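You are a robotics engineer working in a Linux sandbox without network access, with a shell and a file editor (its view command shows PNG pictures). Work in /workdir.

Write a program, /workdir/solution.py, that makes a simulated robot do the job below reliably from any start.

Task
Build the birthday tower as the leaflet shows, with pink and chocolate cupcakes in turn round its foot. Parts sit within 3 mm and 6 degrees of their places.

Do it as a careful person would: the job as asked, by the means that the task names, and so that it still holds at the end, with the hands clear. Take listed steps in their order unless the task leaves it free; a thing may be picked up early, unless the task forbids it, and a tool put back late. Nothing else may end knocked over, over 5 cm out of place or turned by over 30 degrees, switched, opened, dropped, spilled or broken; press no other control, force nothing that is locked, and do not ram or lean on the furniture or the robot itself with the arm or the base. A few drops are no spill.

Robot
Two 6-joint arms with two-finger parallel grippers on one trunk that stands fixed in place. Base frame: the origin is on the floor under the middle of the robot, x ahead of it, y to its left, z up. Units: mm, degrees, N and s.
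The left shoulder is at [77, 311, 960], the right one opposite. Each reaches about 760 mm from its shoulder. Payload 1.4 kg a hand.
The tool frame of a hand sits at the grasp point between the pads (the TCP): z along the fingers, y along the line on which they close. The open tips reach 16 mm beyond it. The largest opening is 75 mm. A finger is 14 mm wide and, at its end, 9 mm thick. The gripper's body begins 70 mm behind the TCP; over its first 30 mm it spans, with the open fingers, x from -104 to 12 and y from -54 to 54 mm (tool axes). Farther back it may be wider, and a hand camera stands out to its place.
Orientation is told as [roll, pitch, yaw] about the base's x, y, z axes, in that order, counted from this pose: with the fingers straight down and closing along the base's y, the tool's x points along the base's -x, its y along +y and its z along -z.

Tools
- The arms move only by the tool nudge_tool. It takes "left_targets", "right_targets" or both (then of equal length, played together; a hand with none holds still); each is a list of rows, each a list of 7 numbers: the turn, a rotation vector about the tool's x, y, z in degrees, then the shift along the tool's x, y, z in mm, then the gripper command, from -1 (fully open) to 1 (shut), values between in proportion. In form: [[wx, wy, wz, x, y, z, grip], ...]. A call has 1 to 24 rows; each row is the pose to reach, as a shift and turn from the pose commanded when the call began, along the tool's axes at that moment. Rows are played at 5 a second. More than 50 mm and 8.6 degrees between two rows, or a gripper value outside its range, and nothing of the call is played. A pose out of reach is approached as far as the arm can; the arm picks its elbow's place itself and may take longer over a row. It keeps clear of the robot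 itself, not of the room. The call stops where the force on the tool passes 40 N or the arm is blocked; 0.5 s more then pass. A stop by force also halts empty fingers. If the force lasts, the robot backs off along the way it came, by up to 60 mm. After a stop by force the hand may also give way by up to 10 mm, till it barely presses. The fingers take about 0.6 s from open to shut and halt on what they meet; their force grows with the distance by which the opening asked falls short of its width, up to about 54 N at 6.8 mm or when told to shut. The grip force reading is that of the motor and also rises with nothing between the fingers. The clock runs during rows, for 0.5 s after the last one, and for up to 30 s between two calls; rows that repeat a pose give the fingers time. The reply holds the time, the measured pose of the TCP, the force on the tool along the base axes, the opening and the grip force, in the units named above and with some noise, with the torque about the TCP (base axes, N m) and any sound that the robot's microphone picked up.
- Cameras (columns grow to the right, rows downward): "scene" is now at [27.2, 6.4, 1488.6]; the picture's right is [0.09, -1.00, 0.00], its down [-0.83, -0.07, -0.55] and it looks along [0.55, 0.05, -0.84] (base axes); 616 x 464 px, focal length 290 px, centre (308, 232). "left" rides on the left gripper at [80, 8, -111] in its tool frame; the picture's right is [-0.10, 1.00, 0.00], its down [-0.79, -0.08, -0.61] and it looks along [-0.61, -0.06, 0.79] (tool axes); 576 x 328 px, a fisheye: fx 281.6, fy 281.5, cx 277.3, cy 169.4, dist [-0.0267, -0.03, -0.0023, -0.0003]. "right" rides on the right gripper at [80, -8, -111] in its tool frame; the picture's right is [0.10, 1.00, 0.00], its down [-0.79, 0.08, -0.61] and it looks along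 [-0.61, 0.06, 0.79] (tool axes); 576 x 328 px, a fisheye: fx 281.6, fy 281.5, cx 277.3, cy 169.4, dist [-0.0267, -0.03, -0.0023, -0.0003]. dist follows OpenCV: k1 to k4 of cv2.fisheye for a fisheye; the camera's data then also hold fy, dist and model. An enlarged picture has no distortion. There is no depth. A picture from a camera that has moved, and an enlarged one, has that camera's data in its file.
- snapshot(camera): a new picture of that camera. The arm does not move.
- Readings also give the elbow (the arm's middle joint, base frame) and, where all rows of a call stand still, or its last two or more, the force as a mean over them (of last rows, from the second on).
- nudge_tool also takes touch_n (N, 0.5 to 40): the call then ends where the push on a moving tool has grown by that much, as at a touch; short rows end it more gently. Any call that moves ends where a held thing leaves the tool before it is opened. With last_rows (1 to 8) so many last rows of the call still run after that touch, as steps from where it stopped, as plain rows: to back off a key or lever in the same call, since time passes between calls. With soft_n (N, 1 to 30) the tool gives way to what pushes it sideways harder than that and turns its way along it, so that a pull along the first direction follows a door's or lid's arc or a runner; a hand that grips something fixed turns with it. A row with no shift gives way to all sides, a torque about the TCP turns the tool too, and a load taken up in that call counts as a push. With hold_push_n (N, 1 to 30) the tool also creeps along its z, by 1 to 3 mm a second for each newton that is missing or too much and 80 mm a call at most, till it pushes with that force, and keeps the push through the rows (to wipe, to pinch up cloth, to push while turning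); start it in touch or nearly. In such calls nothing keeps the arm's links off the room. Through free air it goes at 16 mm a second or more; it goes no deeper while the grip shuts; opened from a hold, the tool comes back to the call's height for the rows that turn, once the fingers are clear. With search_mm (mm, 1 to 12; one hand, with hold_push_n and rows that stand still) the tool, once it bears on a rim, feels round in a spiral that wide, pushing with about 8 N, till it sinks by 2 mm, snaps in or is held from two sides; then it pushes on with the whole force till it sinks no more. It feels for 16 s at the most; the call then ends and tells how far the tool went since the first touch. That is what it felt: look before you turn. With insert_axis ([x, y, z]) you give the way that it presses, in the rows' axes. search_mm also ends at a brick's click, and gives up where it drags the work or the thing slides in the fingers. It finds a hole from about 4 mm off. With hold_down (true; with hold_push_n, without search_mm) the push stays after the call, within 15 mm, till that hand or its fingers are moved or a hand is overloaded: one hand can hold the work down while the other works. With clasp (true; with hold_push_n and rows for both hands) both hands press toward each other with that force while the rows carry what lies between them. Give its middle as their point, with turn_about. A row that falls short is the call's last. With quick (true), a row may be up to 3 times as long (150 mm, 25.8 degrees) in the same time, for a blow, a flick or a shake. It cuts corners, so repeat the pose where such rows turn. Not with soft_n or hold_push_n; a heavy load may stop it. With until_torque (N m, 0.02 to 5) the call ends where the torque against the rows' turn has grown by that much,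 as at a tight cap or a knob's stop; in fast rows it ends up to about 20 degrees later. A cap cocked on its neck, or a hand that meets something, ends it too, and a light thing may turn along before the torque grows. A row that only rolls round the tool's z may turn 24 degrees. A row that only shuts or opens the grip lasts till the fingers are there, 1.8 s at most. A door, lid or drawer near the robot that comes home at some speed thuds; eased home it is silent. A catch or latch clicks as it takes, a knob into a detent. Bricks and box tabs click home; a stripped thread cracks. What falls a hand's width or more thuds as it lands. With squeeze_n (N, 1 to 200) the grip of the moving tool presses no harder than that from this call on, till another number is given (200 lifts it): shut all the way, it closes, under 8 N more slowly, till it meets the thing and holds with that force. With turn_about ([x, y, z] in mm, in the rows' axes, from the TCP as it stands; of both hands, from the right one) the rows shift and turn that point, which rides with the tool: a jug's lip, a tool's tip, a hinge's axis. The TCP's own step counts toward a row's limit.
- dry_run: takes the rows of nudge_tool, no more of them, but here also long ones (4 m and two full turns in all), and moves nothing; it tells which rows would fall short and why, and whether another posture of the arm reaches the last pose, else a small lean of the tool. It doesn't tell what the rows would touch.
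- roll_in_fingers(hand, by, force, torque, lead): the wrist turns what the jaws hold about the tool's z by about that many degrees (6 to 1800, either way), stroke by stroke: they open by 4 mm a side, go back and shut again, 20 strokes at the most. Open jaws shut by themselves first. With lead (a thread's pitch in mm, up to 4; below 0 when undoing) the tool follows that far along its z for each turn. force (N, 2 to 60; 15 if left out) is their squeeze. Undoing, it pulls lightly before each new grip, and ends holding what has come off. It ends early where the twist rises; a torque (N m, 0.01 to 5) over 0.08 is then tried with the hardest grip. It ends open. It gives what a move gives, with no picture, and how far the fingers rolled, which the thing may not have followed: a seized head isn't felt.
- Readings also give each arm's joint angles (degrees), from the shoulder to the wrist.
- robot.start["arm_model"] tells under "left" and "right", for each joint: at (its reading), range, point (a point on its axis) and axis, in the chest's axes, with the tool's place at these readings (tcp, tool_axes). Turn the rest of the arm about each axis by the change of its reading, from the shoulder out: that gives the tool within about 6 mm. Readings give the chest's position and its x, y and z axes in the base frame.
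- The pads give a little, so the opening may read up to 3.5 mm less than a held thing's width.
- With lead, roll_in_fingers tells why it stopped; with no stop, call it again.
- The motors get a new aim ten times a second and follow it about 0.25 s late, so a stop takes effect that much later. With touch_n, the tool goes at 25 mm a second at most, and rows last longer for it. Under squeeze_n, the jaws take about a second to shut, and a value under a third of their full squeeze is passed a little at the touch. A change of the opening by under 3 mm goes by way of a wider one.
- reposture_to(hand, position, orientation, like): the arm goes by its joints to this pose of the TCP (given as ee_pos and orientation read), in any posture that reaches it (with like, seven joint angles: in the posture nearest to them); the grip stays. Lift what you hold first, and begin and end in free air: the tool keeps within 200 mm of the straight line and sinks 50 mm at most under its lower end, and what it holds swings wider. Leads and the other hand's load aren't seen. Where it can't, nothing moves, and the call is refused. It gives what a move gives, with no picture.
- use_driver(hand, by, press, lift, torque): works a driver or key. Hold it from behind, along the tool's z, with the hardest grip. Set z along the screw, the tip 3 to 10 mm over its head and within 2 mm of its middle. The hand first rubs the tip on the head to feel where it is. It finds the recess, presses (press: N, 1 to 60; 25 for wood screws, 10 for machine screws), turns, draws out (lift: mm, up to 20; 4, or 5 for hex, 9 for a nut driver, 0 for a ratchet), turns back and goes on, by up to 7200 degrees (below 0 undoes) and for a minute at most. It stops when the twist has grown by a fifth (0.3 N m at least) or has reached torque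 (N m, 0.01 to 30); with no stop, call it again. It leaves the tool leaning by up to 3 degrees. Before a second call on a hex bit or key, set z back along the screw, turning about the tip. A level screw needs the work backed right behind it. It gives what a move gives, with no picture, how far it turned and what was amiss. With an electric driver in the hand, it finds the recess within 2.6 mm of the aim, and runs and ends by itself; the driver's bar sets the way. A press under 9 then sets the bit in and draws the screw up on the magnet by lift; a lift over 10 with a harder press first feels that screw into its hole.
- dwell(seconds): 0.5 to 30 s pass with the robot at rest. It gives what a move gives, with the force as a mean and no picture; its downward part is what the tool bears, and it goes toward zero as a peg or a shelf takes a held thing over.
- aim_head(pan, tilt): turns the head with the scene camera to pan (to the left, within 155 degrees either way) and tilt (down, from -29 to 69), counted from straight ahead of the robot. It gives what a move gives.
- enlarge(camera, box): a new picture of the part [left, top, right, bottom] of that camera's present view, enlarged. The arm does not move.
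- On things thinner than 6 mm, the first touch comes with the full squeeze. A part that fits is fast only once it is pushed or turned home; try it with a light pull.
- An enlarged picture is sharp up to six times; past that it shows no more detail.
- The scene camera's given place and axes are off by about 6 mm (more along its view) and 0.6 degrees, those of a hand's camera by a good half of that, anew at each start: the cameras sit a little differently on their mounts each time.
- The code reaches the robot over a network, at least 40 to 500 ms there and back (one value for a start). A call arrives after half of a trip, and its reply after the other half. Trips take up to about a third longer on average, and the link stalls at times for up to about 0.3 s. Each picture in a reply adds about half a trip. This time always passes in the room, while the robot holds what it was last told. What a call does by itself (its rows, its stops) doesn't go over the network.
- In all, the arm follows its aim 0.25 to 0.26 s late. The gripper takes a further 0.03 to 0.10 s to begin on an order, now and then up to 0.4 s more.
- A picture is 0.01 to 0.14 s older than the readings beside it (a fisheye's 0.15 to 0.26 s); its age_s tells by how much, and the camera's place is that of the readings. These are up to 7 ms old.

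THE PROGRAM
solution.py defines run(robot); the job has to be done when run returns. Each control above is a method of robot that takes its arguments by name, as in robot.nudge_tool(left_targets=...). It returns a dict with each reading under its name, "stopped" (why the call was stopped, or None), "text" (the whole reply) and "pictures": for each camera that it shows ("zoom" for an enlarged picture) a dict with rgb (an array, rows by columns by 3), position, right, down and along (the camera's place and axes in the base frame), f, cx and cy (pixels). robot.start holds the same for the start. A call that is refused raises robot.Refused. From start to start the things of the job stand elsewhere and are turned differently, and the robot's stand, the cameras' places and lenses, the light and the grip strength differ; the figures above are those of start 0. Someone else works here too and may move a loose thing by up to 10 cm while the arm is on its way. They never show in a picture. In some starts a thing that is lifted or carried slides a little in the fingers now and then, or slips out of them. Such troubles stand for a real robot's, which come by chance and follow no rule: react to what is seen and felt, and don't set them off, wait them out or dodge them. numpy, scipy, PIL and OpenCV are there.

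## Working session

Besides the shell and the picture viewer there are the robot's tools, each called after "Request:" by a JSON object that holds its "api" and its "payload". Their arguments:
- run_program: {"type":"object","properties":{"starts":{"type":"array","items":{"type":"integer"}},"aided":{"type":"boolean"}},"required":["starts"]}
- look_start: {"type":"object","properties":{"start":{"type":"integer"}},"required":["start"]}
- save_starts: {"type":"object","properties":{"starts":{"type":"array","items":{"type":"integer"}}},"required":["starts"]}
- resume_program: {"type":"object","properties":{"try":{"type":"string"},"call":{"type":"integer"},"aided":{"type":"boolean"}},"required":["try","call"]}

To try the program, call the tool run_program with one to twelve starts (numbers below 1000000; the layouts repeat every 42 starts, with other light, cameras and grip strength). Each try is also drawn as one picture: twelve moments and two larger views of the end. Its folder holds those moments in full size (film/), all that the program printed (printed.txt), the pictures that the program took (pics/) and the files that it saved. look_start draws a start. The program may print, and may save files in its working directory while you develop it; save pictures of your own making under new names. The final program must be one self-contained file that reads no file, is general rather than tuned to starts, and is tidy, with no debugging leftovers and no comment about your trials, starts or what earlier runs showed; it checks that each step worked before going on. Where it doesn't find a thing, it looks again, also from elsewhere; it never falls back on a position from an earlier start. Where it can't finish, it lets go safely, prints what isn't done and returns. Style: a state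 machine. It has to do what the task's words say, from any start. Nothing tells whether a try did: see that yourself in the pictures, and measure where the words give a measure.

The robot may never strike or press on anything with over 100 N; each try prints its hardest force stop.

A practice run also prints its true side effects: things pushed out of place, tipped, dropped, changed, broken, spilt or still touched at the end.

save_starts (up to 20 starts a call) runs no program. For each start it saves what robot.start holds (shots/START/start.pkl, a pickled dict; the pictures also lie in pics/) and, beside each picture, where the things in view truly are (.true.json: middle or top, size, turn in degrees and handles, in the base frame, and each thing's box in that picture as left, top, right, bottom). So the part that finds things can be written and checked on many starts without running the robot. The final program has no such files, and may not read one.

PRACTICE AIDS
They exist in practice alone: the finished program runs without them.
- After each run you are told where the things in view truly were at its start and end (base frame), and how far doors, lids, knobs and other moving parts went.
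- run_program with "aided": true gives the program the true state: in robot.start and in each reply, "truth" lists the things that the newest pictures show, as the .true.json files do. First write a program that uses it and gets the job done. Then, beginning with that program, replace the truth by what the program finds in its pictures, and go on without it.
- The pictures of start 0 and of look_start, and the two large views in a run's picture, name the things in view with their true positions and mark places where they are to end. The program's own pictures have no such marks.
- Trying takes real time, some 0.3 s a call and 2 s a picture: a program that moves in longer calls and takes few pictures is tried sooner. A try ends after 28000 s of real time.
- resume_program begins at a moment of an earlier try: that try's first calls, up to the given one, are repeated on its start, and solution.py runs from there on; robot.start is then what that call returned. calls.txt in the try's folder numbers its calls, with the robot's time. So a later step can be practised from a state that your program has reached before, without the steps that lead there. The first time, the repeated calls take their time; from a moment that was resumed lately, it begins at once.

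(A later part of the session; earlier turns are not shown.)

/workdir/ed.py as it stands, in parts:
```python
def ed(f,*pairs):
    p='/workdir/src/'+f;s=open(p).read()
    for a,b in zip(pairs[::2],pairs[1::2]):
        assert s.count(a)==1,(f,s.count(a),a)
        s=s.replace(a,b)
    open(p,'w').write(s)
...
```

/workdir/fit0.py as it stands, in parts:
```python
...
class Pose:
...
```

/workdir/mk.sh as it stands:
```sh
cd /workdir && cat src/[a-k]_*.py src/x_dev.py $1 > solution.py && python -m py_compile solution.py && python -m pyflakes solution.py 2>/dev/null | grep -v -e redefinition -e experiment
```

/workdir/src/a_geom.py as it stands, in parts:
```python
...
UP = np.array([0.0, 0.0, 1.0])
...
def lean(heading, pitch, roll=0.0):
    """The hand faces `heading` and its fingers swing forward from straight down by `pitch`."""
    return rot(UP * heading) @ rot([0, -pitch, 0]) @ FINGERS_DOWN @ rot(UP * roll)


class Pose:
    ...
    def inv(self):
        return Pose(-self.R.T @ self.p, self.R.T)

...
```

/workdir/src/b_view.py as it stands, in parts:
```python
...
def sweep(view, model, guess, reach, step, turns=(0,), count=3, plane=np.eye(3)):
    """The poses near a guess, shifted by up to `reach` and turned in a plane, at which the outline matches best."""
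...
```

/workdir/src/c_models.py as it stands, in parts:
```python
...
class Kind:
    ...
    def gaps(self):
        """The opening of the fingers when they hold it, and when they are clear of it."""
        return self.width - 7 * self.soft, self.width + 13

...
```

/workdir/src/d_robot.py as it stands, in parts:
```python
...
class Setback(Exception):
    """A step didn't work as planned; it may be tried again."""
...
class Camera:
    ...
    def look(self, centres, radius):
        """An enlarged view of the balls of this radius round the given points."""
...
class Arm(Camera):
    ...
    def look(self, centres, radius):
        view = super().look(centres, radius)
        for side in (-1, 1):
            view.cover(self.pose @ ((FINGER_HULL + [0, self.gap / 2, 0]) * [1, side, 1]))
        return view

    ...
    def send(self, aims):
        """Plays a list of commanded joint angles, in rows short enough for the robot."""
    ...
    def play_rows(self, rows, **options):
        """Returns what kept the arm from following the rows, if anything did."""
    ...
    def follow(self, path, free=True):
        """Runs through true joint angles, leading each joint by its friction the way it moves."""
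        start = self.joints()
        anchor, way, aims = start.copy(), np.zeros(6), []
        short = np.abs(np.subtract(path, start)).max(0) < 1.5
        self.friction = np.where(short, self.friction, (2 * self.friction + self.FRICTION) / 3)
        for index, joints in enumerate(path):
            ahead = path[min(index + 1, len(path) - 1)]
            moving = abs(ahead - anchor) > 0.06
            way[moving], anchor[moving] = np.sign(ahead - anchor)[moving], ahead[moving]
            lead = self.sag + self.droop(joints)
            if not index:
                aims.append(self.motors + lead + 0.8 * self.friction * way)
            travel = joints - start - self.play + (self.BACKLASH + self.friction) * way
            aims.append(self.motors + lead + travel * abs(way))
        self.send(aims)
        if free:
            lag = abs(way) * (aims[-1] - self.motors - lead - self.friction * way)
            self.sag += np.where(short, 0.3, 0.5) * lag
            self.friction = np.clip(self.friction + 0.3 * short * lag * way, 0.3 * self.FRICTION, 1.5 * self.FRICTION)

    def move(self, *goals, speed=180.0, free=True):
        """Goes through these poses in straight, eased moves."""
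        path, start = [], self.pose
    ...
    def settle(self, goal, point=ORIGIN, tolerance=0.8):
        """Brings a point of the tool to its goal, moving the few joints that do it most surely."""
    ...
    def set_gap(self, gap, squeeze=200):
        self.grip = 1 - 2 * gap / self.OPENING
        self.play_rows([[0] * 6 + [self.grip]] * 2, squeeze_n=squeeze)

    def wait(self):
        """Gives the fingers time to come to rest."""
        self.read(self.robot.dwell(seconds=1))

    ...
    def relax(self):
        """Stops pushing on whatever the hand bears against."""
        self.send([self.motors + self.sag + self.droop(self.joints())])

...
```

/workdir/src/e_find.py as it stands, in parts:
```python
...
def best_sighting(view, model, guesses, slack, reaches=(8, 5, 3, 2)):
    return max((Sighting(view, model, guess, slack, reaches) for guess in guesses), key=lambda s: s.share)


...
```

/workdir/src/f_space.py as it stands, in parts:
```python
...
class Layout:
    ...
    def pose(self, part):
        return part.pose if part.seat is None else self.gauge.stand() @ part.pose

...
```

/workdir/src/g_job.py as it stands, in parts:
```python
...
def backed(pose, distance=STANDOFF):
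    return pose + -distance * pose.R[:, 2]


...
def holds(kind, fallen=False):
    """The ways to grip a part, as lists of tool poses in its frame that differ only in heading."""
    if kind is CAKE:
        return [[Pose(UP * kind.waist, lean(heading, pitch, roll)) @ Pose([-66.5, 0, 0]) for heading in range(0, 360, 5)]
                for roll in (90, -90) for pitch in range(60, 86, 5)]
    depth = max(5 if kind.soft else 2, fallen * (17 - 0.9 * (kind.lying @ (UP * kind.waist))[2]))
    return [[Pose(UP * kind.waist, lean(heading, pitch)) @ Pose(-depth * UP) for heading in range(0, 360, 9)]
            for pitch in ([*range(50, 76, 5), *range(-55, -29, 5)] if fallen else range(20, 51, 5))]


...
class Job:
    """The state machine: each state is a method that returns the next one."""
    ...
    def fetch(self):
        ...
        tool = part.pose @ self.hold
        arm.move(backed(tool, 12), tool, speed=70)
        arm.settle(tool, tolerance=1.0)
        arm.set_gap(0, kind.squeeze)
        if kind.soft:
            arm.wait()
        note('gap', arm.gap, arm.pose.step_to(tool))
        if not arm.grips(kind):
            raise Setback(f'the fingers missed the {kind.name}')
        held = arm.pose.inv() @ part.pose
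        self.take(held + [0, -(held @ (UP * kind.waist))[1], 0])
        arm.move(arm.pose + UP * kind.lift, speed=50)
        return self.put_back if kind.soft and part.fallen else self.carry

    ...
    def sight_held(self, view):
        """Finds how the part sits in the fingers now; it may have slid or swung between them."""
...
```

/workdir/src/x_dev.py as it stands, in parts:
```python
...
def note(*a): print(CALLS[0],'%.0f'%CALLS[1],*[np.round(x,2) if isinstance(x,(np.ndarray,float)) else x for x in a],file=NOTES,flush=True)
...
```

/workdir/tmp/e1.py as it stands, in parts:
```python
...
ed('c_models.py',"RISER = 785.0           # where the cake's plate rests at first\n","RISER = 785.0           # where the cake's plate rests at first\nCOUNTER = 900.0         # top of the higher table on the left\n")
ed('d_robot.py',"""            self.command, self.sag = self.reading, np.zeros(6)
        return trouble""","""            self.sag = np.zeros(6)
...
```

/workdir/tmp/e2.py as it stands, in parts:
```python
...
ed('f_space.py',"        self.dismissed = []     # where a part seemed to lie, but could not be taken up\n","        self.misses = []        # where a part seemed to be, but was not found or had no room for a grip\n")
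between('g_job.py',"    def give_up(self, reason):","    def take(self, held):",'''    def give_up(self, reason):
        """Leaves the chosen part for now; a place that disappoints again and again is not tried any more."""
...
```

```bash
cd /workdir; cut -c1-160 runs/054_start21/notes.txt
```

```text
0 0 /workdir/runs/054_start21 21
332 0 plan chocolate cupcake [508.64 349.66 744.  ] 1 6.7 25.0
333 690 left_ee_pos: [342.5, 25.6, 841.9] left_finger_gap: 58.7 left_grasp_force: 0.0
334 695 left_ee_pos: [487.1, 348.4, 816.9] left_finger_gap: 58.7 left_grasp_force: 0.1
335 695 part 0.97 [ 5.1   0.65 -3.94 -0.03 -0.03  0.82]
336 698 left_ee_pos: [516.5, 351.2, 768.3] left_finger_gap: 58.7 left_grasp_force: 0.0
337 699 left_ee_pos: [514.6, 350.3, 768.6] left_finger_gap: 58.7 left_grasp_force: 0.1
337 699   settle 1 [-1.34 -0.33 -0.12] [ 0.26 -0.08 -0.23] [ 0.03 -0.41 -0.01]
338 702 left_ee_pos: [513.4, 349.3, 767.8] left_finger_gap: 39.9 left_grasp_force: 3.7
339 704 gap 39.6 [ 1.15 -0.01 -0.    0.1  -0.62 -0.32]
340 704 left_ee_pos: [513.2, 349.4, 768.2] left_finger_gap: 39.6 left_grasp_force: 2.2
341 706 left_ee_pos: [509.4, 349.2, 769.8] left_finger_gap: 39.6 left_grasp_force: 2.7
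342 707 left_ee_pos: [508.7, 348.9, 773.3] left_finger_gap: 39.6 left_grasp_force: 2.1
343 708 left_ee_pos: [507.5, 349.1, 778.0] left_finger_gap: 39.6 left_grasp_force: 3.0
344 709 left_ee_pos: [508.5, 349.0, 783.0] left_finger_gap: 39.6 left_grasp_force: 2.4
345 710 left_ee_pos: [507.9, 349.4, 787.6] left_finger_gap: 39.6 left_grasp_force: 2.8
346 711 left_ee_pos: [508.9, 349.4, 793.4] left_finger_gap: 39.6 left_grasp_force: 2.4
347 712 left_ee_pos: [508.4, 348.7, 797.9] left_finger_gap: 39.6 left_grasp_force: 3.0
348 713 left_ee_pos: [509.2, 349.4, 802.7] left_finger_gap: 39.6 left_grasp_force: 2.9
349 714 left_ee_pos: [509.3, 349.5, 808.1] left_finger_gap: 39.6 left_grasp_force: 2.9
350 715 left_ee_pos: [509.5, 349.4, 811.9] left_finger_gap: 39.6 left_grasp_force: 2.7
351 716 left_ee_pos: [509.9, 349.8, 817.3] left_finger_gap: 39.6 left_grasp_force: 2.8
352 717 left_ee_pos: [509.6, 349.5, 821.6] left_finger_gap: 39.6 left_grasp_force: 3.1
353 718 left_ee_pos: [509.6, 349.6, 827.0] left_finger_gap: 39.6 left_grasp_force: 2.8
354 719 left_ee_pos: [509.7, 349.7, 827.1] left_finger_gap: 39.6 left_grasp_force: 2.8
355 720 left_ee_pos: [509.8, 349.7, 827.2] left_finger_gap: 39.6 left_grasp_force: 2.7
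356 721 left_ee_pos: [509.9, 349.7, 827.3] left_finger_gap: 39.6 left_grasp_force: 3.2
357 722 left_ee_pos: [510.0, 349.5, 827.5] left_finger_gap: 39.6 left_grasp_force: 2.3
358 723 left_ee_pos: [510.0, 349.4, 827.7] left_finger_gap: 39.6 left_grasp_force: 2.5
359 724 left_ee_pos: [510.1, 349.4, 827.8] left_finger_gap: 39.6 left_grasp_force: 3.1
360 725 left_ee_pos: [510.2, 349.4, 828.0] left_finger_gap: 39.6 left_grasp_force: 2.3
361 726 left_ee_pos: [510.3, 349.4, 828.1] left_finger_gap: 39.6 left_grasp_force: 1.9
361 726 real 63.86 cpu 3.0
```

```bash
cd /workdir; cat > src/x_t.py <<'EOF'
RESUME=('052_start21',332,0);VERBOSE=('left_finger','left_grasp','left_ee')
_take=Job.take
def take(self,held):
    _take(self,held);arm=self.arm
    arm.set_gap(arm.gap-3.6,3)
    arm.play_rows([[0,0,0,0,0,0,arm.grip]])
Job.take=take
def release(self):return None
Job.release=release
Job.finish=lambda self:None
EOF
sh mk.sh src/x_t.py
```

```text
(no output)
```

Request:
{"api": "resume_program", "payload": {"try": "052_start21", "call": 332}}

```text
start 21: the program ran to its end; ended at 722 s after 17 calls; force stops 0; side effects: tw cupcake5 is still touched; picture: runs/055_start21/film.png
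truly, at the start (base frame, mm): blue tower stand middle [453.0, 103.0, 759.0], turned -179.0 degrees; pink cupcake middle [363.0, 434.0, 769.0], turned -3.0 degrees; chocolate cupcake middle [352.0, 338.0, 769.0], turned -12.0 degrees; pink cupcake middle [435.0, 352.0, 769.0], turned 91.0 degrees; chocolate cupcake middle [439.0, 430.0, 769.0], turned 138.0 degrees; pink cupcake middle [515.0, 426.0, 769.0], turned -175.0 degrees; chocolate cupcake middle [511.0, 348.0, 769.0], turned -128.0 degrees; pink cupcake middle [586.0, 431.0, 769.0], turned 127.0 degrees; chocolate cupcake middle [587.0, 344.0, 769.0], turned -34.0 degrees; gold pillar middle [350.0, -93.0, 809.0], turned -91.0 degrees; striped candle middle [300.0, -91.0, 786.0], turned -91.0 degrees; gold pillar middle [349.0, -141.0, 809.0], turned -91.0 degrees; striped candle middle [299.0, -139.0, 786.0], turned -91.0 degrees; gold pillar middle [348.0, -189.0, 809.0], turned -91.0 degrees; striped candle middle [298.0, -187.0, 786.0], turned -91.0 degrees; gold pillar middle [346.0, -237.0, 809.0], turned -91.0 degrees
truly, at the end (base frame, mm): blue tower stand middle [463.0, 51.0, 759.0], turned -127.0 degrees; pink cupcake middle [402.0, -28.0, 787.0], turned -33.0 degrees; chocolate cupcake middle [559.0, 62.0, 787.0], turned 173.0 degrees; pink cupcake middle [384.0, 111.0, 787.0], turned 161.0 degrees; chocolate cupcake middle [475.0, -48.0, 787.0], turned -146.0 degrees; pink cupcake middle [541.0, -11.0, 787.0], turned -40.0 degrees; chocolate cupcake middle [366.0, 39.0, 787.0], turned -129.0 degrees; chocolate cupcake middle [587.0, 344.0, 769.0], turned -34.0 degrees; gold pillar middle [469.0, 6.0, 809.0], turned -22.0 degrees; striped candle middle [300.0, -91.0, 786.0], turned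 -92.0 degrees; gold pillar middle [429.0, 110.0, 771.0], turned 24.0 degrees; striped candle middle [299.0, -139.0, 786.0], turned -92.0 degrees; gold pillar middle [508.0, 57.0, 809.0], turned -58.0 degrees; striped candle middle [297.0, -187.0, 786.0], turned -92.0 degrees; gold pillar middle [457.0, 96.0, 809.0], turned -15.0 degrees; striped candle middle [296.0, -235.0, 786.0], turned -92.0 degrees
```

```bash
cd /workdir; cut -c1-160 runs/055_start21/notes.txt
```

```text
0 0 /workdir/runs/055_start21 21
332 0 STATE choose
332 0 plan chocolate cupcake [508.64 349.66 744.  ] 1 6.7 25.0
332 0 STATE fetch
333 690 left_ee_pos: [342.5, 25.6, 841.9] left_finger_gap: 58.7 left_grasp_force: 0.0
334 694 left_ee_pos: [486.5, 348.2, 816.4] left_finger_gap: 58.7 left_grasp_force: 0.1
335 694 part 0.9 [-0.28 -0.21  1.83  0.04 -0.02 -4.6 ]
336 698 left_ee_pos: [511.2, 349.2, 774.6] left_finger_gap: 58.7 left_grasp_force: 0.0
337 699 left_ee_pos: [509.3, 348.5, 774.8] left_finger_gap: 58.7 left_grasp_force: 0.1
337 699   settle 1 [-1.31 -0.15 -0.61] [ 0.21  0.01 -0.75] [ 0.07 -0.29 -0.35]
338 701 left_ee_pos: [508.4, 348.2, 774.2] left_finger_gap: 39.7 left_grasp_force: 3.0
339 703 gap 39.6 [ 0.68  0.31 -0.62  0.1  -0.41 -0.31]
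340 704 left_ee_pos: [508.3, 348.4, 774.1] left_finger_gap: 39.6 left_grasp_force: 2.5
341 705 left_ee_pos: [508.3, 348.4, 774.1] left_finger_gap: 39.6 left_grasp_force: 2.6
342 708 left_ee_pos: [508.8, 348.5, 832.9] left_finger_gap: 39.6 left_grasp_force: 2.4
342 708 STATE carry
342 708 carry 6.41 1.02
343 714 left_ee_pos: [357.0, 27.0, 808.6] left_finger_gap: 39.6 left_grasp_force: 3.0
343 714 STATE insert
344 714 held 1.0 [-1.07 -0.15  1.11  0.11  0.57 -0.06] 39.6
344 714 in hand [ 0.18 -0.02  0.13 -0.22  0.55  0.01]
344 714 stand left 0.93 [ 4.46  2.23  0.03 -0.08 -0.07 -0.83]
344 714 seat [-3.56 -4.17 16.6 ] 0.76
345 716 left_ee_pos: [360.9, 32.8, 798.2] left_finger_gap: 39.6 left_grasp_force: 2.6
346 718 left_ee_pos: [362.8, 30.0, 799.6] left_finger_gap: 39.6 left_grasp_force: 2.3
347 719 left_ee_pos: [361.2, 32.3, 798.9] left_finger_gap: 39.6 left_grasp_force: 2.5
347 719   settle 2 [ 0.9  -0.57  0.57] [ 0.09 -0.03  0.23] [ 0.06 -0.09  0.19]
348 721 left_ee_pos: [360.0, 31.2, 792.0] left_finger_gap: 39.6 left_grasp_force: 3.1
348 721 insert [-0.53  0.52  0.65] [-0.02 -0.15 -0.21]
349 721 grip (0.9393939393939394, -0.8632373618117981) (0.9393939393939394, -0.3794601510845723)
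349 721 STATE release
349 721 real 55.51 cpu 4.28
```

```bash
cd /workdir; cat > src/x_t.py <<'EOF'
RESUME=('052_start21',332,0)
class Done(Exception):pass
_take=Job.take
def take(self,held):
    _take(self,held);raise Done
Job.take=take
def experiment(j):
    st=j.choose
    try:
        while st:st=st()
    except Done:pass
    arm=j.arm;kind=j.part.kind;tool=arm.pose;held=j.held
    for n in range(30):
        g0=arm.gap;mode='B' if n<24 else 'A'
        if mode=='B':arm.set_gap(arm.gap-3.5,3)
        g1=arm.gap
        arm.move(arm.pose+UP*kind.lift,speed=50);g2=arm.gap;f2=arm.robot.last['left_grasp_force']
        arm.move(arm.pose+[-60,0,40],tool+UP*kind.lift,speed=60);g3=arm.gap;f3=arm.robot.last['left_grasp_force']
        j.held=held
        j.sight_held(arm.look(arm.pose@j.held.p,70))
        slide=(arm.pose@j.held).p-(arm.pose@held).p
        note('CYCLE',n,mode,g0,g1,g2,f2,g3,f3,slide)
        arm.move(tool+UP*6,speed=50);arm.settle(tool+UP*(3-slide[2]),tolerance=1.2);arm.move(tool+-UP*(0.5+slide[2]),speed=22,free=False);arm.relax()
        arm.set_gap(kind.gaps[1]);arm.move(backed(tool),speed=60)
        view=arm.look(j.part.pose@kind.middle,70)
        s=best_sighting(view,kind.model,sweep(view,kind.model,j.part.pose,22,2,(0,)),[8,8,3,0.3,0.3,10])
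        j.part.pose=Pose(s.pose.p,j.part.pose.R);tool=j.part.pose@j.hold
        arm.move(backed(tool,12),tool,speed=70);arm.settle(tool,tolerance=1.0)
        arm.set_gap(0,3);arm.wait();tool=arm.pose
        held=arm.pose.inv()@j.part.pose;held=held+[0,-(held@(UP*kind.waist))[1],0]
EOF
sh mk.sh src/x_t.py
```

```text
(no output)
```

Request:
{"api": "resume_program", "payload": {"try": "052_start21", "call": 332}}

```text
start 21: the program ran to its end; ended at 1576 s after 494 calls; force stops 0; side effects: tw cupcake5 is still touched; tw cupcake7 is still touched; picture: runs/056_start21/film.png
truly, at the start (base frame, mm): blue tower stand middle [453.0, 103.0, 759.0], turned -179.0 degrees; pink cupcake middle [363.0, 434.0, 769.0], turned -3.0 degrees; chocolate cupcake middle [352.0, 338.0, 769.0], turned -12.0 degrees; pink cupcake middle [435.0, 352.0, 769.0], turned 91.0 degrees; chocolate cupcake middle [439.0, 430.0, 769.0], turned 138.0 degrees; pink cupcake middle [515.0, 426.0, 769.0], turned -175.0 degrees; chocolate cupcake middle [511.0, 348.0, 769.0], turned -128.0 degrees; pink cupcake middle [586.0, 431.0, 769.0], turned 127.0 degrees; chocolate cupcake middle [587.0, 344.0, 769.0], turned -34.0 degrees; gold pillar middle [350.0, -93.0, 809.0], turned -91.0 degrees; striped candle middle [300.0, -91.0, 786.0], turned -91.0 degrees; gold pillar middle [349.0, -141.0, 809.0], turned -91.0 degrees; striped candle middle [299.0, -139.0, 786.0], turned -91.0 degrees; gold pillar middle [348.0, -189.0, 809.0], turned -91.0 degrees; striped candle middle [298.0, -187.0, 786.0], turned -91.0 degrees; gold pillar middle [346.0, -237.0, 809.0], turned -91.0 degrees
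truly, at the end (base frame, mm): blue tower stand middle [463.0, 51.0, 759.0], turned -127.0 degrees; pink cupcake middle [402.0, -28.0, 787.0], turned -33.0 degrees; chocolate cupcake middle [559.0, 62.0, 787.0], turned 173.0 degrees; pink cupcake middle [384.0, 111.0, 787.0], turned 161.0 degrees; chocolate cupcake middle [475.0, -48.0, 787.0], turned -146.0 degrees; pink cupcake middle [541.0, -11.0, 787.0], turned -40.0 degrees; chocolate cupcake middle [548.0, 362.0, 770.0], turned -125.0 degrees; pink cupcake middle [522.0, 127.0, 787.0], turned -81.0 degrees; chocolate cupcake middle [597.0, 359.0, 769.0], turned -39.0 degrees; gold pillar middle [469.0, 6.0, 809.0], turned -22.0 degrees; striped candle middle [300.0, -91.0, 786.0], turned -92.0 degrees; gold pillar middle [429.0, 110.0, 771.0], turned 24.0 degrees; striped candle middle [299.0, -139.0, 786.0], turned -92.0 degrees; gold pillar middle [508.0, 57.0, 809.0], turned -58.0 degrees; striped candle middle [297.0, -187.0, 786.0], turned -92.0 degrees; gold pillar middle [457.0, 96.0, 809.0], turned -15.0 degrees
```

```bash
cd /workdir; grep -e CYCLE -e Error -e TEXT runs/056_start21/notes.txt | cut -c1-160 
```

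```text
343 711 CYCLE 0 B 38.8 38.8 38.8 2.9 38.8 2.7 [-0.32 -0.24 -0.12]
358 739 CYCLE 1 B 39.3 39.3 39.3 2.7 39.3 2.4 [-0.42 -0.27 -0.26]
374 768 CYCLE 2 B 39.3 39.3 39.3 2.7 39.3 2.8 [-0.39 -0.21 -0.04]
390 796 CYCLE 3 B 40.1 40.1 40.1 2.2 40.1 1.5 [-0.51 -0.34 -0.26]
407 826 CYCLE 4 B 39.9 39.9 39.9 2.8 39.9 2.3 [-0.34 -0.33 -0.03]
424 856 CYCLE 5 B 39.2 39.2 39.2 2.8 39.2 3.0 [-0.59 -0.34 -0.7 ]
442 888 CYCLE 6 B 38.7 38.7 38.7 3.1 38.7 2.5 [-0.37 -0.19  0.13]
458 917 CYCLE 7 B 38.4 38.4 38.4 3.4 38.4 3.2 [-0.5  -0.09 -0.81]
474 946 CYCLE 8 B 38.5 38.5 38.5 3.3 38.5 3.2 [-0.53 -0.23 -1.03]
490 974 CYCLE 9 B 39.1 39.1 39.1 2.5 39.1 2.4 [-0.47 -0.06 -0.96]
505 1002 CYCLE 10 B 39.3 39.3 39.3 1.9 39.3 2.0 [-0.46 -0.15 -0.62]
523 1033 CYCLE 11 B 36.7 36.7 36.7 5.6 36.7 5.0 [-0.47 -0.2  -0.96]
540 1064 CYCLE 12 B 38.7 38.7 38.7 2.4 38.7 2.9 [-0.36 -0.19 -0.16]
557 1094 CYCLE 13 B 39.6 39.6 39.6 2.4 39.5 2.4 [-0.33  0.03 -3.08]
572 1121 CYCLE 14 B 39.0 39.0 39.0 3.3 39.0 2.6 [-0.46 -0.22 -0.64]
588 1150 CYCLE 15 B 38.6 38.6 38.6 2.8 38.6 2.7 [-0.57 -0.2  -0.51]
604 1178 CYCLE 16 B 39.5 39.5 39.5 2.6 39.5 2.7 [-0.55 -0.24 -1.01]
620 1207 CYCLE 17 B 38.4 38.4 38.4 3.5 38.4 3.3 [-0.45 -0.2  -0.51]
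637 1237 CYCLE 18 B 38.9 38.9 38.9 3.0 38.9 2.7 [-0.31 -0.13 -0.23]
654 1267 CYCLE 19 B 38.4 38.4 38.4 3.0 38.4 3.3 [-0.6  -0.2  -0.71]
672 1299 CYCLE 20 B 39.3 39.3 39.3 2.7 39.3 2.9 [-0.33 -0.18 -0.09]
688 1328 CYCLE 21 B 39.0 39.0 39.0 3.4 39.0 2.8 [-0.44 -0.16 -0.42]
704 1356 CYCLE 22 B 39.8 39.8 39.8 2.6 39.7 2.7 [-0.48  0.32 -1.44]
719 1384 CYCLE 23 B 38.3 38.3 38.3 3.6 38.3 3.7 [-0.32 -0.18 -0.36]
736 1414 CYCLE 24 A 39.6 39.6 39.6 1.5 39.6 2.7 [-0.55 -0.25 -0.84]
751 1441 CYCLE 25 A 39.0 39.0 39.0 2.2 39.0 2.0 [-0.37 -0.11 -0.2 ]
766 1469 CYCLE 26 A 39.3 39.3 39.3 2.6 39.3 2.7 [-0.34 -0.16 -0.53]
784 1501 CYCLE 27 A 38.6 38.6 38.7 3.1 38.6 2.6 [-0.46 -0.19 -1.26]
798 1526 CYCLE 28 A 39.4 39.4 39.4 2.6 39.4 2.3 [-0.53 -0.19 -1.  ]
812 1552 CYCLE 29 A 38.9 38.9 38.9 2.1 38.9 2.5 [-0.52 -0.19 -0.99]
```

```bash
cd /workdir; mkdir -p old/052; cp src/*.py old/052/; python - <<'EOF'
from ed import *
ed('g_job.py',
'''    return [[Pose(UP * kind.waist, lean(heading, pitch)) @ Pose(-depth * UP) for heading in range(0, 360, 9)]
            for pitch in ([*range(50, 76, 5), *range(-55, -29, 5)] if fallen else range(20, 51, 5))]
''',
'''    styles = [(pitch, 0) for pitch in ([*range(50, 76, 5), *range(-55, -29, 5)] if fallen else range(20, 51, 5))]
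    if kind.soft and not fallen:
        styles += [(53, 1.5), (56, 3)]      # a flat hand reaches farther, but must grip higher to stay off the table
    return [[Pose(UP * (kind.waist + rise), lean(heading, pitch)) @ Pose(-(depth + rise) * UP) for heading in range(0, 360, 9)]
            for pitch, rise in styles]
''',
'''            raise Setback(f'the fingers missed the {kind.name}')
        held = arm.pose.inv() @ part.pose
''',
'''            raise Setback(f'the fingers missed the {kind.name}')
        if kind.soft:
            arm.set_gap(arm.gap - 3.5, kind.squeeze)    # from here on the fingers cannot close far enough to crush it
        held = arm.pose.inv() @ part.pose
''')
ed('d_robot.py',
'''        self.send(aims)
        if free:
            lag = abs(way) * (aims[-1] - self.motors - lead - self.friction * way)
''',
'''        self.send(aims)
        if free:
            due = aims[-1] - lead - self.friction * way
            if abs(way * (due - self.motors)).max() > 0.6:
                note('lagging', way * (due - self.motors))
                self.wait()
            lag = abs(way) * (due - self.motors)
''',
'"""Gives the fingers time to come to rest."""','"""Gives the arm and its fingers time to come to rest."""')
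EOF
sed -i '/^DROPS={42/d;/^STOP={42/d' src/x_dev.py; tail -4 src/x_dev.py; sh mk.sh; cat ed.py; cat src/a_geom.py | head -40
```

```text
        else:JOB[0].run(first)
    except Exception:note(traceback.format_exc());raise
    finally:dump()
    note('real',time.time()-T0,'cpu',time.process_time())
def ed(f,*pairs):
    p='/workdir/src/'+f;s=open(p).read()
    for a,b in zip(pairs[::2],pairs[1::2]):
        assert s.count(a)==1,(f,s.count(a),a)
        s=s.replace(a,b)
    open(p,'w').write(s)
def between(f,a,b,new):
    p='/workdir/src/'+f;s=open(p).read();i=s.index(a);j=s.index(b,i+1) if b else len(s)
    open(p,'w').write(s[:i]+new+s[j:])
"""Builds the birthday tower: pillars, cupcakes, cake and candles.

Every thing is found by fitting the outline of its model to a picture. The stand doubles as the
gauge on which each arm learns where its hand truly is. Units are mm, degrees, N and s.
"""
from contextlib import suppress
from dataclasses import dataclass, replace
from functools import cache
from itertools import cycle, product

import cv2
import numpy as np
from scipy.ndimage import median_filter
from scipy.spatial.transform import Rotation


# ---------------------------------------------------------------- geometry

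UP = np.array([0.0, 0.0, 1.0])
FINGERS_DOWN = np.diag([-1.0, 1.0, -1.0])
norm = np.linalg.norm


def rot(vector):
    return cv2.Rodrigues(np.radians(np.asarray(vector, float)))[0]


def rotvec(matrix):
    return Rotation.from_matrix(matrix).as_rotvec(degrees=True)


def wrap(angle, period=360.0):
    return (angle + period / 2) % period - period / 2


def radial(angle):
    """Level unit vectors at the given bearings."""
    a = np.radians(np.asarray(angle, float))
    return np.stack([np.cos(a), np.sin(a), 0 * a], -1)
```

```bash
cd /workdir; sed -n 40,172p src/a_geom.py; cat src/b_view.py
```

```text
def bearing(vector):
    return np.degrees(np.arctan2(vector[..., 1], vector[..., 0]))


def lean(heading, pitch, roll=0.0):
    """The hand faces `heading` and its fingers swing forward from straight down by `pitch`."""
    return rot(UP * heading) @ rot([0, -pitch, 0]) @ FINGERS_DOWN @ rot(UP * roll)


class Pose:
    """A rigid placement; `@` chains it with another pose or applies it to points."""

    def __init__(self, p=(0, 0, 0), R=None):
        self.p = np.array(p, float)
        self.R = np.eye(3) if R is None else np.array(R, float)

    def __matmul__(self, other):
        if isinstance(other, Pose):
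            return Pose(self.p + self.R @ other.p, self.R @ other.R)
        return np.asarray(other, float) @ self.R.T + self.p

    def __add__(self, shift):
        return Pose(self.p + shift, self.R)

    def inv(self):
        return Pose(-self.R.T @ self.p, self.R.T)

    def moved(self, step):
        """Shifted by step[:3] and turned about its own origin by step[3:], in outer axes."""
        return Pose(self.p + step[:3], rot(step[3:]) @ self.R)

    def step_to(self, other):
        return np.r_[other.p - self.p, rotvec(other.R @ self.R.T)]

    @property
    def yaw(self):
        return bearing(self.R[:, 0])

    @property
    def tilt(self):
        return np.degrees(np.arccos(np.clip(self.R[2, 2], -1, 1)))


def between(start, goal, shares):
    """Positions and orientations along the straight way from one pose to another."""
    steps = np.outer(shares, start.step_to(goal))
    return start.p + steps[:, :3], Rotation.from_rotvec(steps[:, 3:], degrees=True).as_matrix() @ start.R


def swing(axis):
    """The least rotation that brings this unit vector upright."""
    across = np.cross(axis, UP)
    return rot(across / (norm(across) + 1e-9) * np.degrees(np.arctan2(norm(across), axis[2])))


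def upright(x, y, z, yaw=0.0):
    return Pose([x, y, z], rot(UP * yaw))


class Kinematics:
    """A turning base, three parallel joints and a two-joint wrist."""

    JOINTS = [0, 1, 3, 4, 5, 6]
    HOME = np.array([0.0, 0.0, 90.0, 90.0, 90.0, 0.0])
    STRAIGHT, FOLDED = 14.0, 170.0      # the elbow's angle with the arm stretched out, and touching itself

    def __init__(self, model, chest):
        self.zero = np.array(model['at'])[self.JOINTS]
        self.limits = np.array(model['range'])[self.JOINTS]
        self.limits[2, 1] = self.FOLDED
        self.points = np.array(model['point'])[self.JOINTS] + chest
        self.axes = np.array(model['axis'])[self.JOINTS]
        self.axes /= norm(self.axes, axis=1)[:, None]
        self.tip = Pose(np.array(model['tcp']) + chest,
                        Rotation.from_matrix(np.array(model['tool_axes']).T).as_matrix())
        # Restate the chain at HOME, where all its axes lie along those of the base.
        self.tip, self.points, axes = self.chain(self.HOME)
        self.tip.R, self.axes, self.zero = np.round(self.tip.R), np.round(axes), self.HOME
        self.base = self.points[0]
        self.points[1:, 1] = self.base[1]
        self.points[4:] = [self.points[5, 0], self.base[1], self.points[4, 2]]
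        self.wrist = self.tip.inv() @ self.points[5]
        self.signs = self.axes[range(6), [2, 1, 1, 1, 0, 2]]

    def chain(self, q):
        """The tool's pose, and a point and the direction of each joint's axis."""
        link, points, axes = Pose(), [], []
        for point, axis, angle in zip(self.points, self.axes, q - self.zero):
            points.append(link @ point)
            axes.append(link.R @ axis)
            turn = rot(axis * angle)
            link = link @ Pose(point - turn @ point, turn)
        return link @ self.tip, np.array(points), np.array(axes)

    def tool(self, q):
        return self.chain(q)[0]

    def solve(self, p, R):
        """Joint angles for arrays of tool poses, and the degrees left to the nearest limit."""
        wrist = p + R @ self.wrist - self.base
        turn = np.arctan2(wrist[..., 1], wrist[..., 0])
        c, s, D = np.cos(turn)[..., None], np.sin(turn)[..., None], R @ self.tip.R.T
        ahead, aside = c * D[..., 0, :] + s * D[..., 1, :], c * D[..., 1, :] - s * D[..., 0, :]
        pitch = np.arctan2(ahead[..., 2], D[..., 2, 2])
        side = -np.arcsin(np.clip(aside[..., 2], -1, 1))
        roll = np.arctan2(aside[..., 0], aside[..., 1])
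        # In the arm's plane a point is the complex number up + 1j * ahead.
        flat = (self.points - self.base) @ [1j, 0, 1]
        upper, fore, hand = np.diff(flat[1:5])
        span = wrist[..., 2] + 1j * norm(wrist[..., :2], axis=-1) - hand * np.exp(1j * pitch) - flat[1]
        cosine = (abs(span) ** 2 - abs(upper) ** 2 - abs(fore) ** 2) / (2 * abs(upper * fore))
        bend = np.degrees(np.arccos(np.clip(cosine, -1, 1)))
        elbow = np.radians(bend) - np.angle(fore / upper)
        shoulder = np.angle(span / (upper + fore * np.exp(1j * elbow)))
        turns = np.stack([turn, shoulder, elbow, pitch - shoulder - elbow, side, roll], -1)
        q = self.zero + self.signs * wrap(np.degrees(turns))
        room = np.minimum(q - self.limits[:, 0], self.limits[:, 1] - q).min(-1)
        return q, np.minimum(room, np.where(cosine < 1, bend - 16, -16 - 100 * (cosine - 1)))

    def wrist_points(self, joints, p, R):
        """The middles of the two bulky wrist motors."""
        turns = (joints - self.zero) * self.signs
        ahead, pitch = radial(turns[..., 0]), np.radians(turns[..., 1:4].sum(-1))[..., None]
        top, back = ahead * np.cos(pitch) - UP * np.sin(pitch), ahead * np.sin(pitch) + UP * np.cos(pitch)
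        wrist = p + R @ self.wrist
        return np.stack([wrist + 55 * top, wrist + norm(self.points[4] - self.points[3]) * back], -2)

    def joints(self, pose):
        return self.solve(pose.p, pose.R)[0]


# ---------------------------------------------------------------- pictures

def ramp(value, low, high):
    return np.clip((value - low) / (high - low), 0, 1)


def sample(image, pixels):
    flat = pixels.reshape(-1, 2).astype(np.float32)
    grid = np.resize(flat, (len(flat) // 1024 + 1, 1024, 2))
    values = cv2.remap(image, grid, None, cv2.INTER_LINEAR, borderMode=cv2.BORDER_REPLICATE)
    return values.ravel()[:len(flat)].reshape(pixels.shape[:-1])


def camera_pose(picture):
    axes = np.array([picture['right'], picture['down'], picture['along']]).T
    return Pose(picture['position'], Rotation.from_matrix(axes).as_matrix())


def colour_cast(picture):
    """The mean tint of a wide picture, most of which shows grey furniture and floor."""
    pixels = cv2.blur(picture['rgb'].astype(np.float32), (5, 5))[::4, ::4].reshape(-1, 3)
    pixels = pixels[(pixels.min(1) > 50) & (pixels.max(1) < 240)]
    return np.median(pixels / pixels.mean(1, keepdims=True), 0)


def to_pixels(lens, points):
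    flat = points[..., :2] / np.maximum(points[..., 2:], 1)
    if lens.get('model') == 'fisheye':
        reach = norm(flat, axis=-1, keepdims=True) + 1e-9
        angle = np.arctan(reach)
        flat = flat / reach * angle * np.polyval([*lens['dist'][::-1], 1], angle ** 2)
    return flat * lens['f'] + [lens['cx'] - 0.5, lens['cy'] - 0.5]


class View:
    """A picture from a known place, as maps of lightness, of tints and of the things' colours."""

    CONTRAST = {'light': 0.08, 'blue': 0.04, 'yellow': 0.05, 'rosy': 0.025}

    def __init__(self, picture, pose, cast):
        self.lens, self.pose = picture, pose
        image = cv2.GaussianBlur(picture['rgb'].astype(np.float32), (0, 0), 0.8) / cast
        r, g, b = cv2.split(image)
        mean, red = (r + g + b) / 3, (r - g) / (r + g + 20)
        blue, yellow = (b - r) / (b + r + 20), (g - b) / (g + b + 20)
        rosy = (r + b - 2 * g) / (r + b + 2 * g + 40)
        self.tints = {'light': np.log(mean + 12), 'blue': blue, 'yellow': yellow, 'rosy': rosy}
        self.colours = {
            'any': np.ones_like(mean),
            'cool': ramp(blue, -0.03, 0.02),
            'blue': ramp(blue, 0.06, 0.14),
            'gold': ramp(yellow, 0.25, 0.38),
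            'warm': ramp(-blue, 0.06, 0.12),
            'pink': ramp(rosy, 0.035, 0.07) * ramp(red, 0.05, 0.1) * ramp(yellow, 0.03, -0.01),
            'brown': ramp(red, 0.04, 0.09) * ramp(rosy, 0.0, 0.02) * ramp(yellow, -0.02, 0.02)
                     * ramp(yellow, 0.3, 0.2) * ramp(mean, 130, 95),
            'white': ramp(np.hypot(blue, rosy), 0.17, 0.1) * ramp(mean, 70, 110),
            'dark': ramp(mean, 130, 100) * ramp(abs(blue), 0.3, 0.2),
        }
        self.covered = np.zeros_like(mean)

    def project(self, points):
        return to_pixels(self.lens, (points - self.pose.p) @ self.pose.R)

    def cover(self, points):
        """Marks the hull of these points as hiding whatever lies behind it."""
        hull = cv2.convexHull(np.clip(self.project(points), -4000, 4000).astype(np.int32))
        cv2.fillConvexPoly(self.covered, hull, 1.0)

    def shows(self, pixels):
        height, width = self.covered.shape
        inside = (pixels > 3).all(-1) & (pixels < [width - 4, height - 4]).all(-1)
        return inside & (sample(self.covered, pixels) < 0.5)

    def scale(self, point):
        """Pixels to a millimetre at this point."""
        return self.lens['f'] / max((point - self.pose.p) @ self.pose.R[:, 2], 60)


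class Outline:
    """Points on a model's edges as one camera sees them.

    An edge's style is (tint, sign, colour, roughness): going inward the tint rises (+1), falls
    (-1) or does either (0), just inside lies that colour, and it strays by so many millimetres.
    """

    def __init__(self, view, model, pose):
        edges = model(pose.inv() @ view.pose.p)
        self.view = view
        self.points, along, inward = (np.concatenate([e[i] for e in edges]) for i in (1, 2, 3))
        self.styles = list(dict.fromkeys(e[0] for e in edges))
        self.style = np.repeat([self.styles.index(e[0]) for e in edges], [len(e[1]) for e in edges])
        self.stray = np.maximum(np.array([s[3] for s in self.styles])[self.style] * view.scale(pose.p), 0.7)
        self.pixels = view.project(pose @ self.points)
        self.along = view.project(pose @ (self.points + 0.1 * along)) - self.pixels
        self.along /= norm(self.along, axis=1)[:, None] + 1e-9
        across = self.along[:, ::-1] * [-1, 1]
        inside = view.project(pose @ (self.points + 0.1 * inward)) - self.pixels
        self.normals = across * np.where((across * inside).sum(1) < 0, -1, 1)[:, None]

    def match(self, clouds, spread):
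        """For each placement of its points, the share of the outline with an edge within `spread` px."""
        pixels = self.view.project(clouds)
        shown, met = self.view.shows(pixels), np.zeros(pixels.shape[:2])
        for index, (tint, sign, colour, _) in enumerate(self.styles):
            chosen = self.style == index
            offset = self.normals[chosen] * (spread + self.stray[chosen, None])
            inside, outside = pixels[:, chosen] + offset, pixels[:, chosen] - offset
            rise = (sample(self.view.tints[tint], inside) - sample(self.view.tints[tint], outside)) / View.CONTRAST[tint]
            met[:, chosen] = ramp(sign * rise if sign else abs(rise), 0.4, 1.5) * sample(self.view.colours[colour], inside)
        return (met * shown).sum(1) / np.maximum(shown.sum(1), 0.3 * len(self.points))

    def trace(self, reach):
        """The pixel of the best edge within `reach` px of each point, and its weight."""
        steps = np.arange(-reach - 3, reach + 4.0)
        lines = self.pixels[:, None] + self.normals[:, None] * steps[:, None]
        rise, gate = np.zeros((2, len(lines), len(steps) - 2))
        for index, (tint, sign, colour, _) in enumerate(self.styles):
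            chosen = self.style == index
            profile = sum(sample(self.view.tints[tint], lines[chosen] + side * self.along[chosen, None])
                          for side in (-1.2, 0, 1.2)) / (3 * View.CONTRAST[tint])
            slope = profile[:, 2:] - profile[:, :-2]
            rise[chosen] = sign * slope if sign else abs(slope)
            gate[chosen] = sample(self.view.colours[colour], lines[chosen, 2:] + 1.5 * self.normals[chosen, None])
        peaks = (rise[:, 1:-1] >= rise[:, 2:]) & (rise[:, 1:-1] > rise[:, :-2]) & (gate[:, 1:-1] > 0.3)
        score = peaks * np.sqrt(np.maximum(rise[:, 1:-1], 0)) * np.exp(-(steps[2:-2] / reach) ** 2 / 2)
        row, best = np.arange(len(lines)), score.argmax(1)
        before, top, after = (rise[row, best + k] for k in range(3))
        offset = steps[best + 2] + np.clip((before - after) / 2 / np.minimum(before - 2 * top + after, -1e-9), -0.5, 0.5)
        weight = np.minimum(top, 1) * (top > 0.3) * (score[row, best] > 0) * self.view.shows(self.pixels)
        return self.pixels + self.normals * offset[:, None], weight


class Sighting:
    """A model's pose fitted to a view, held near `prior` by the spreads in `slack`.

    `share` tells how much of the visible outline lies on edges, `information` how firmly the
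    picture alone fixes the pose.
    """

    def __init__(self, view, model, pose, slack, reaches=(8, 5, 3, 2), prior=None):
        prior = prior or pose
        stiffness = np.diag(np.asarray(slack, float) ** -2) if np.ndim(slack) == 1 else np.linalg.inv(slack)
        for reach in reaches:
            outline = Outline(view, model, pose)
            found, strength = outline.trace(max(reach, int(2 * outline.stray.max())))
            for narrowing in 0.7 ** np.arange(4):
                points = pose @ outline.points
                pixels = view.project(points)
                miss = ((found - pixels) * outline.normals).sum(1)
                slope = np.stack([((view.project(points + d) - pixels) * outline.normals).sum(1)
                                  for d in np.eye(3) * 0.01], 1) / 0.01
                slope = np.c_[slope, np.radians(np.cross(points - pose.p, slope))]
                width = np.maximum(outline.stray, 0.45 * reach * narrowing)
                weight = strength * (0.7 / outline.stray) / (1 + (miss / width) ** 2) ** 2
                self.information = slope.T @ (slope * weight[:, None])
                pull = slope.T @ (weight * miss) + stiffness @ pose.step_to(prior)
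                pose = pose.moved(np.linalg.solve(self.information + stiffness, pull))
        self.pose, self.outline, self.miss = pose, outline, miss
        self.met = (abs(miss) < 1.9 * outline.stray) & (strength > 0)
        self.share = self.met.sum() / max(view.shows(outline.pixels).sum(), 0.2 * len(miss))


def grid(reach, step):
    """Level shifts that fill a disc."""
    ticks = np.arange(-(reach // step), reach // step + 1) * step
    shifts = np.stack([*np.meshgrid(ticks, ticks), np.zeros((len(ticks),) * 2)], -1).reshape(-1, 3)
    return shifts[norm(shifts, axis=1) <= reach]


def sweep(view, model, guess, reach, step, turns=(0,), count=3, plane=np.eye(3)):
    """The poses near a guess, shifted by up to `reach` and turned in a plane, at which the outline matches best."""
    shifts, ranked = grid(reach, step) @ plane.T, []
    for turn in turns:
        pose = guess.moved(np.r_[0, 0, 0, plane[:, 2] * turn])
        outline = Outline(view, model, pose)
        scores = outline.match(pose @ outline.points + shifts[:, None], 0.5 * step * view.scale(guess.p) + 0.8)
        for _ in range(count):
            best = scores.argmax()
            ranked.append((scores[best], pose + shifts[best]))
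            scores[norm(shifts - shifts[best], axis=1) < 2.5 * step] = 0
    return [pose for _, pose in sorted(ranked, key=lambda entry: -entry[0])[:count]]
```

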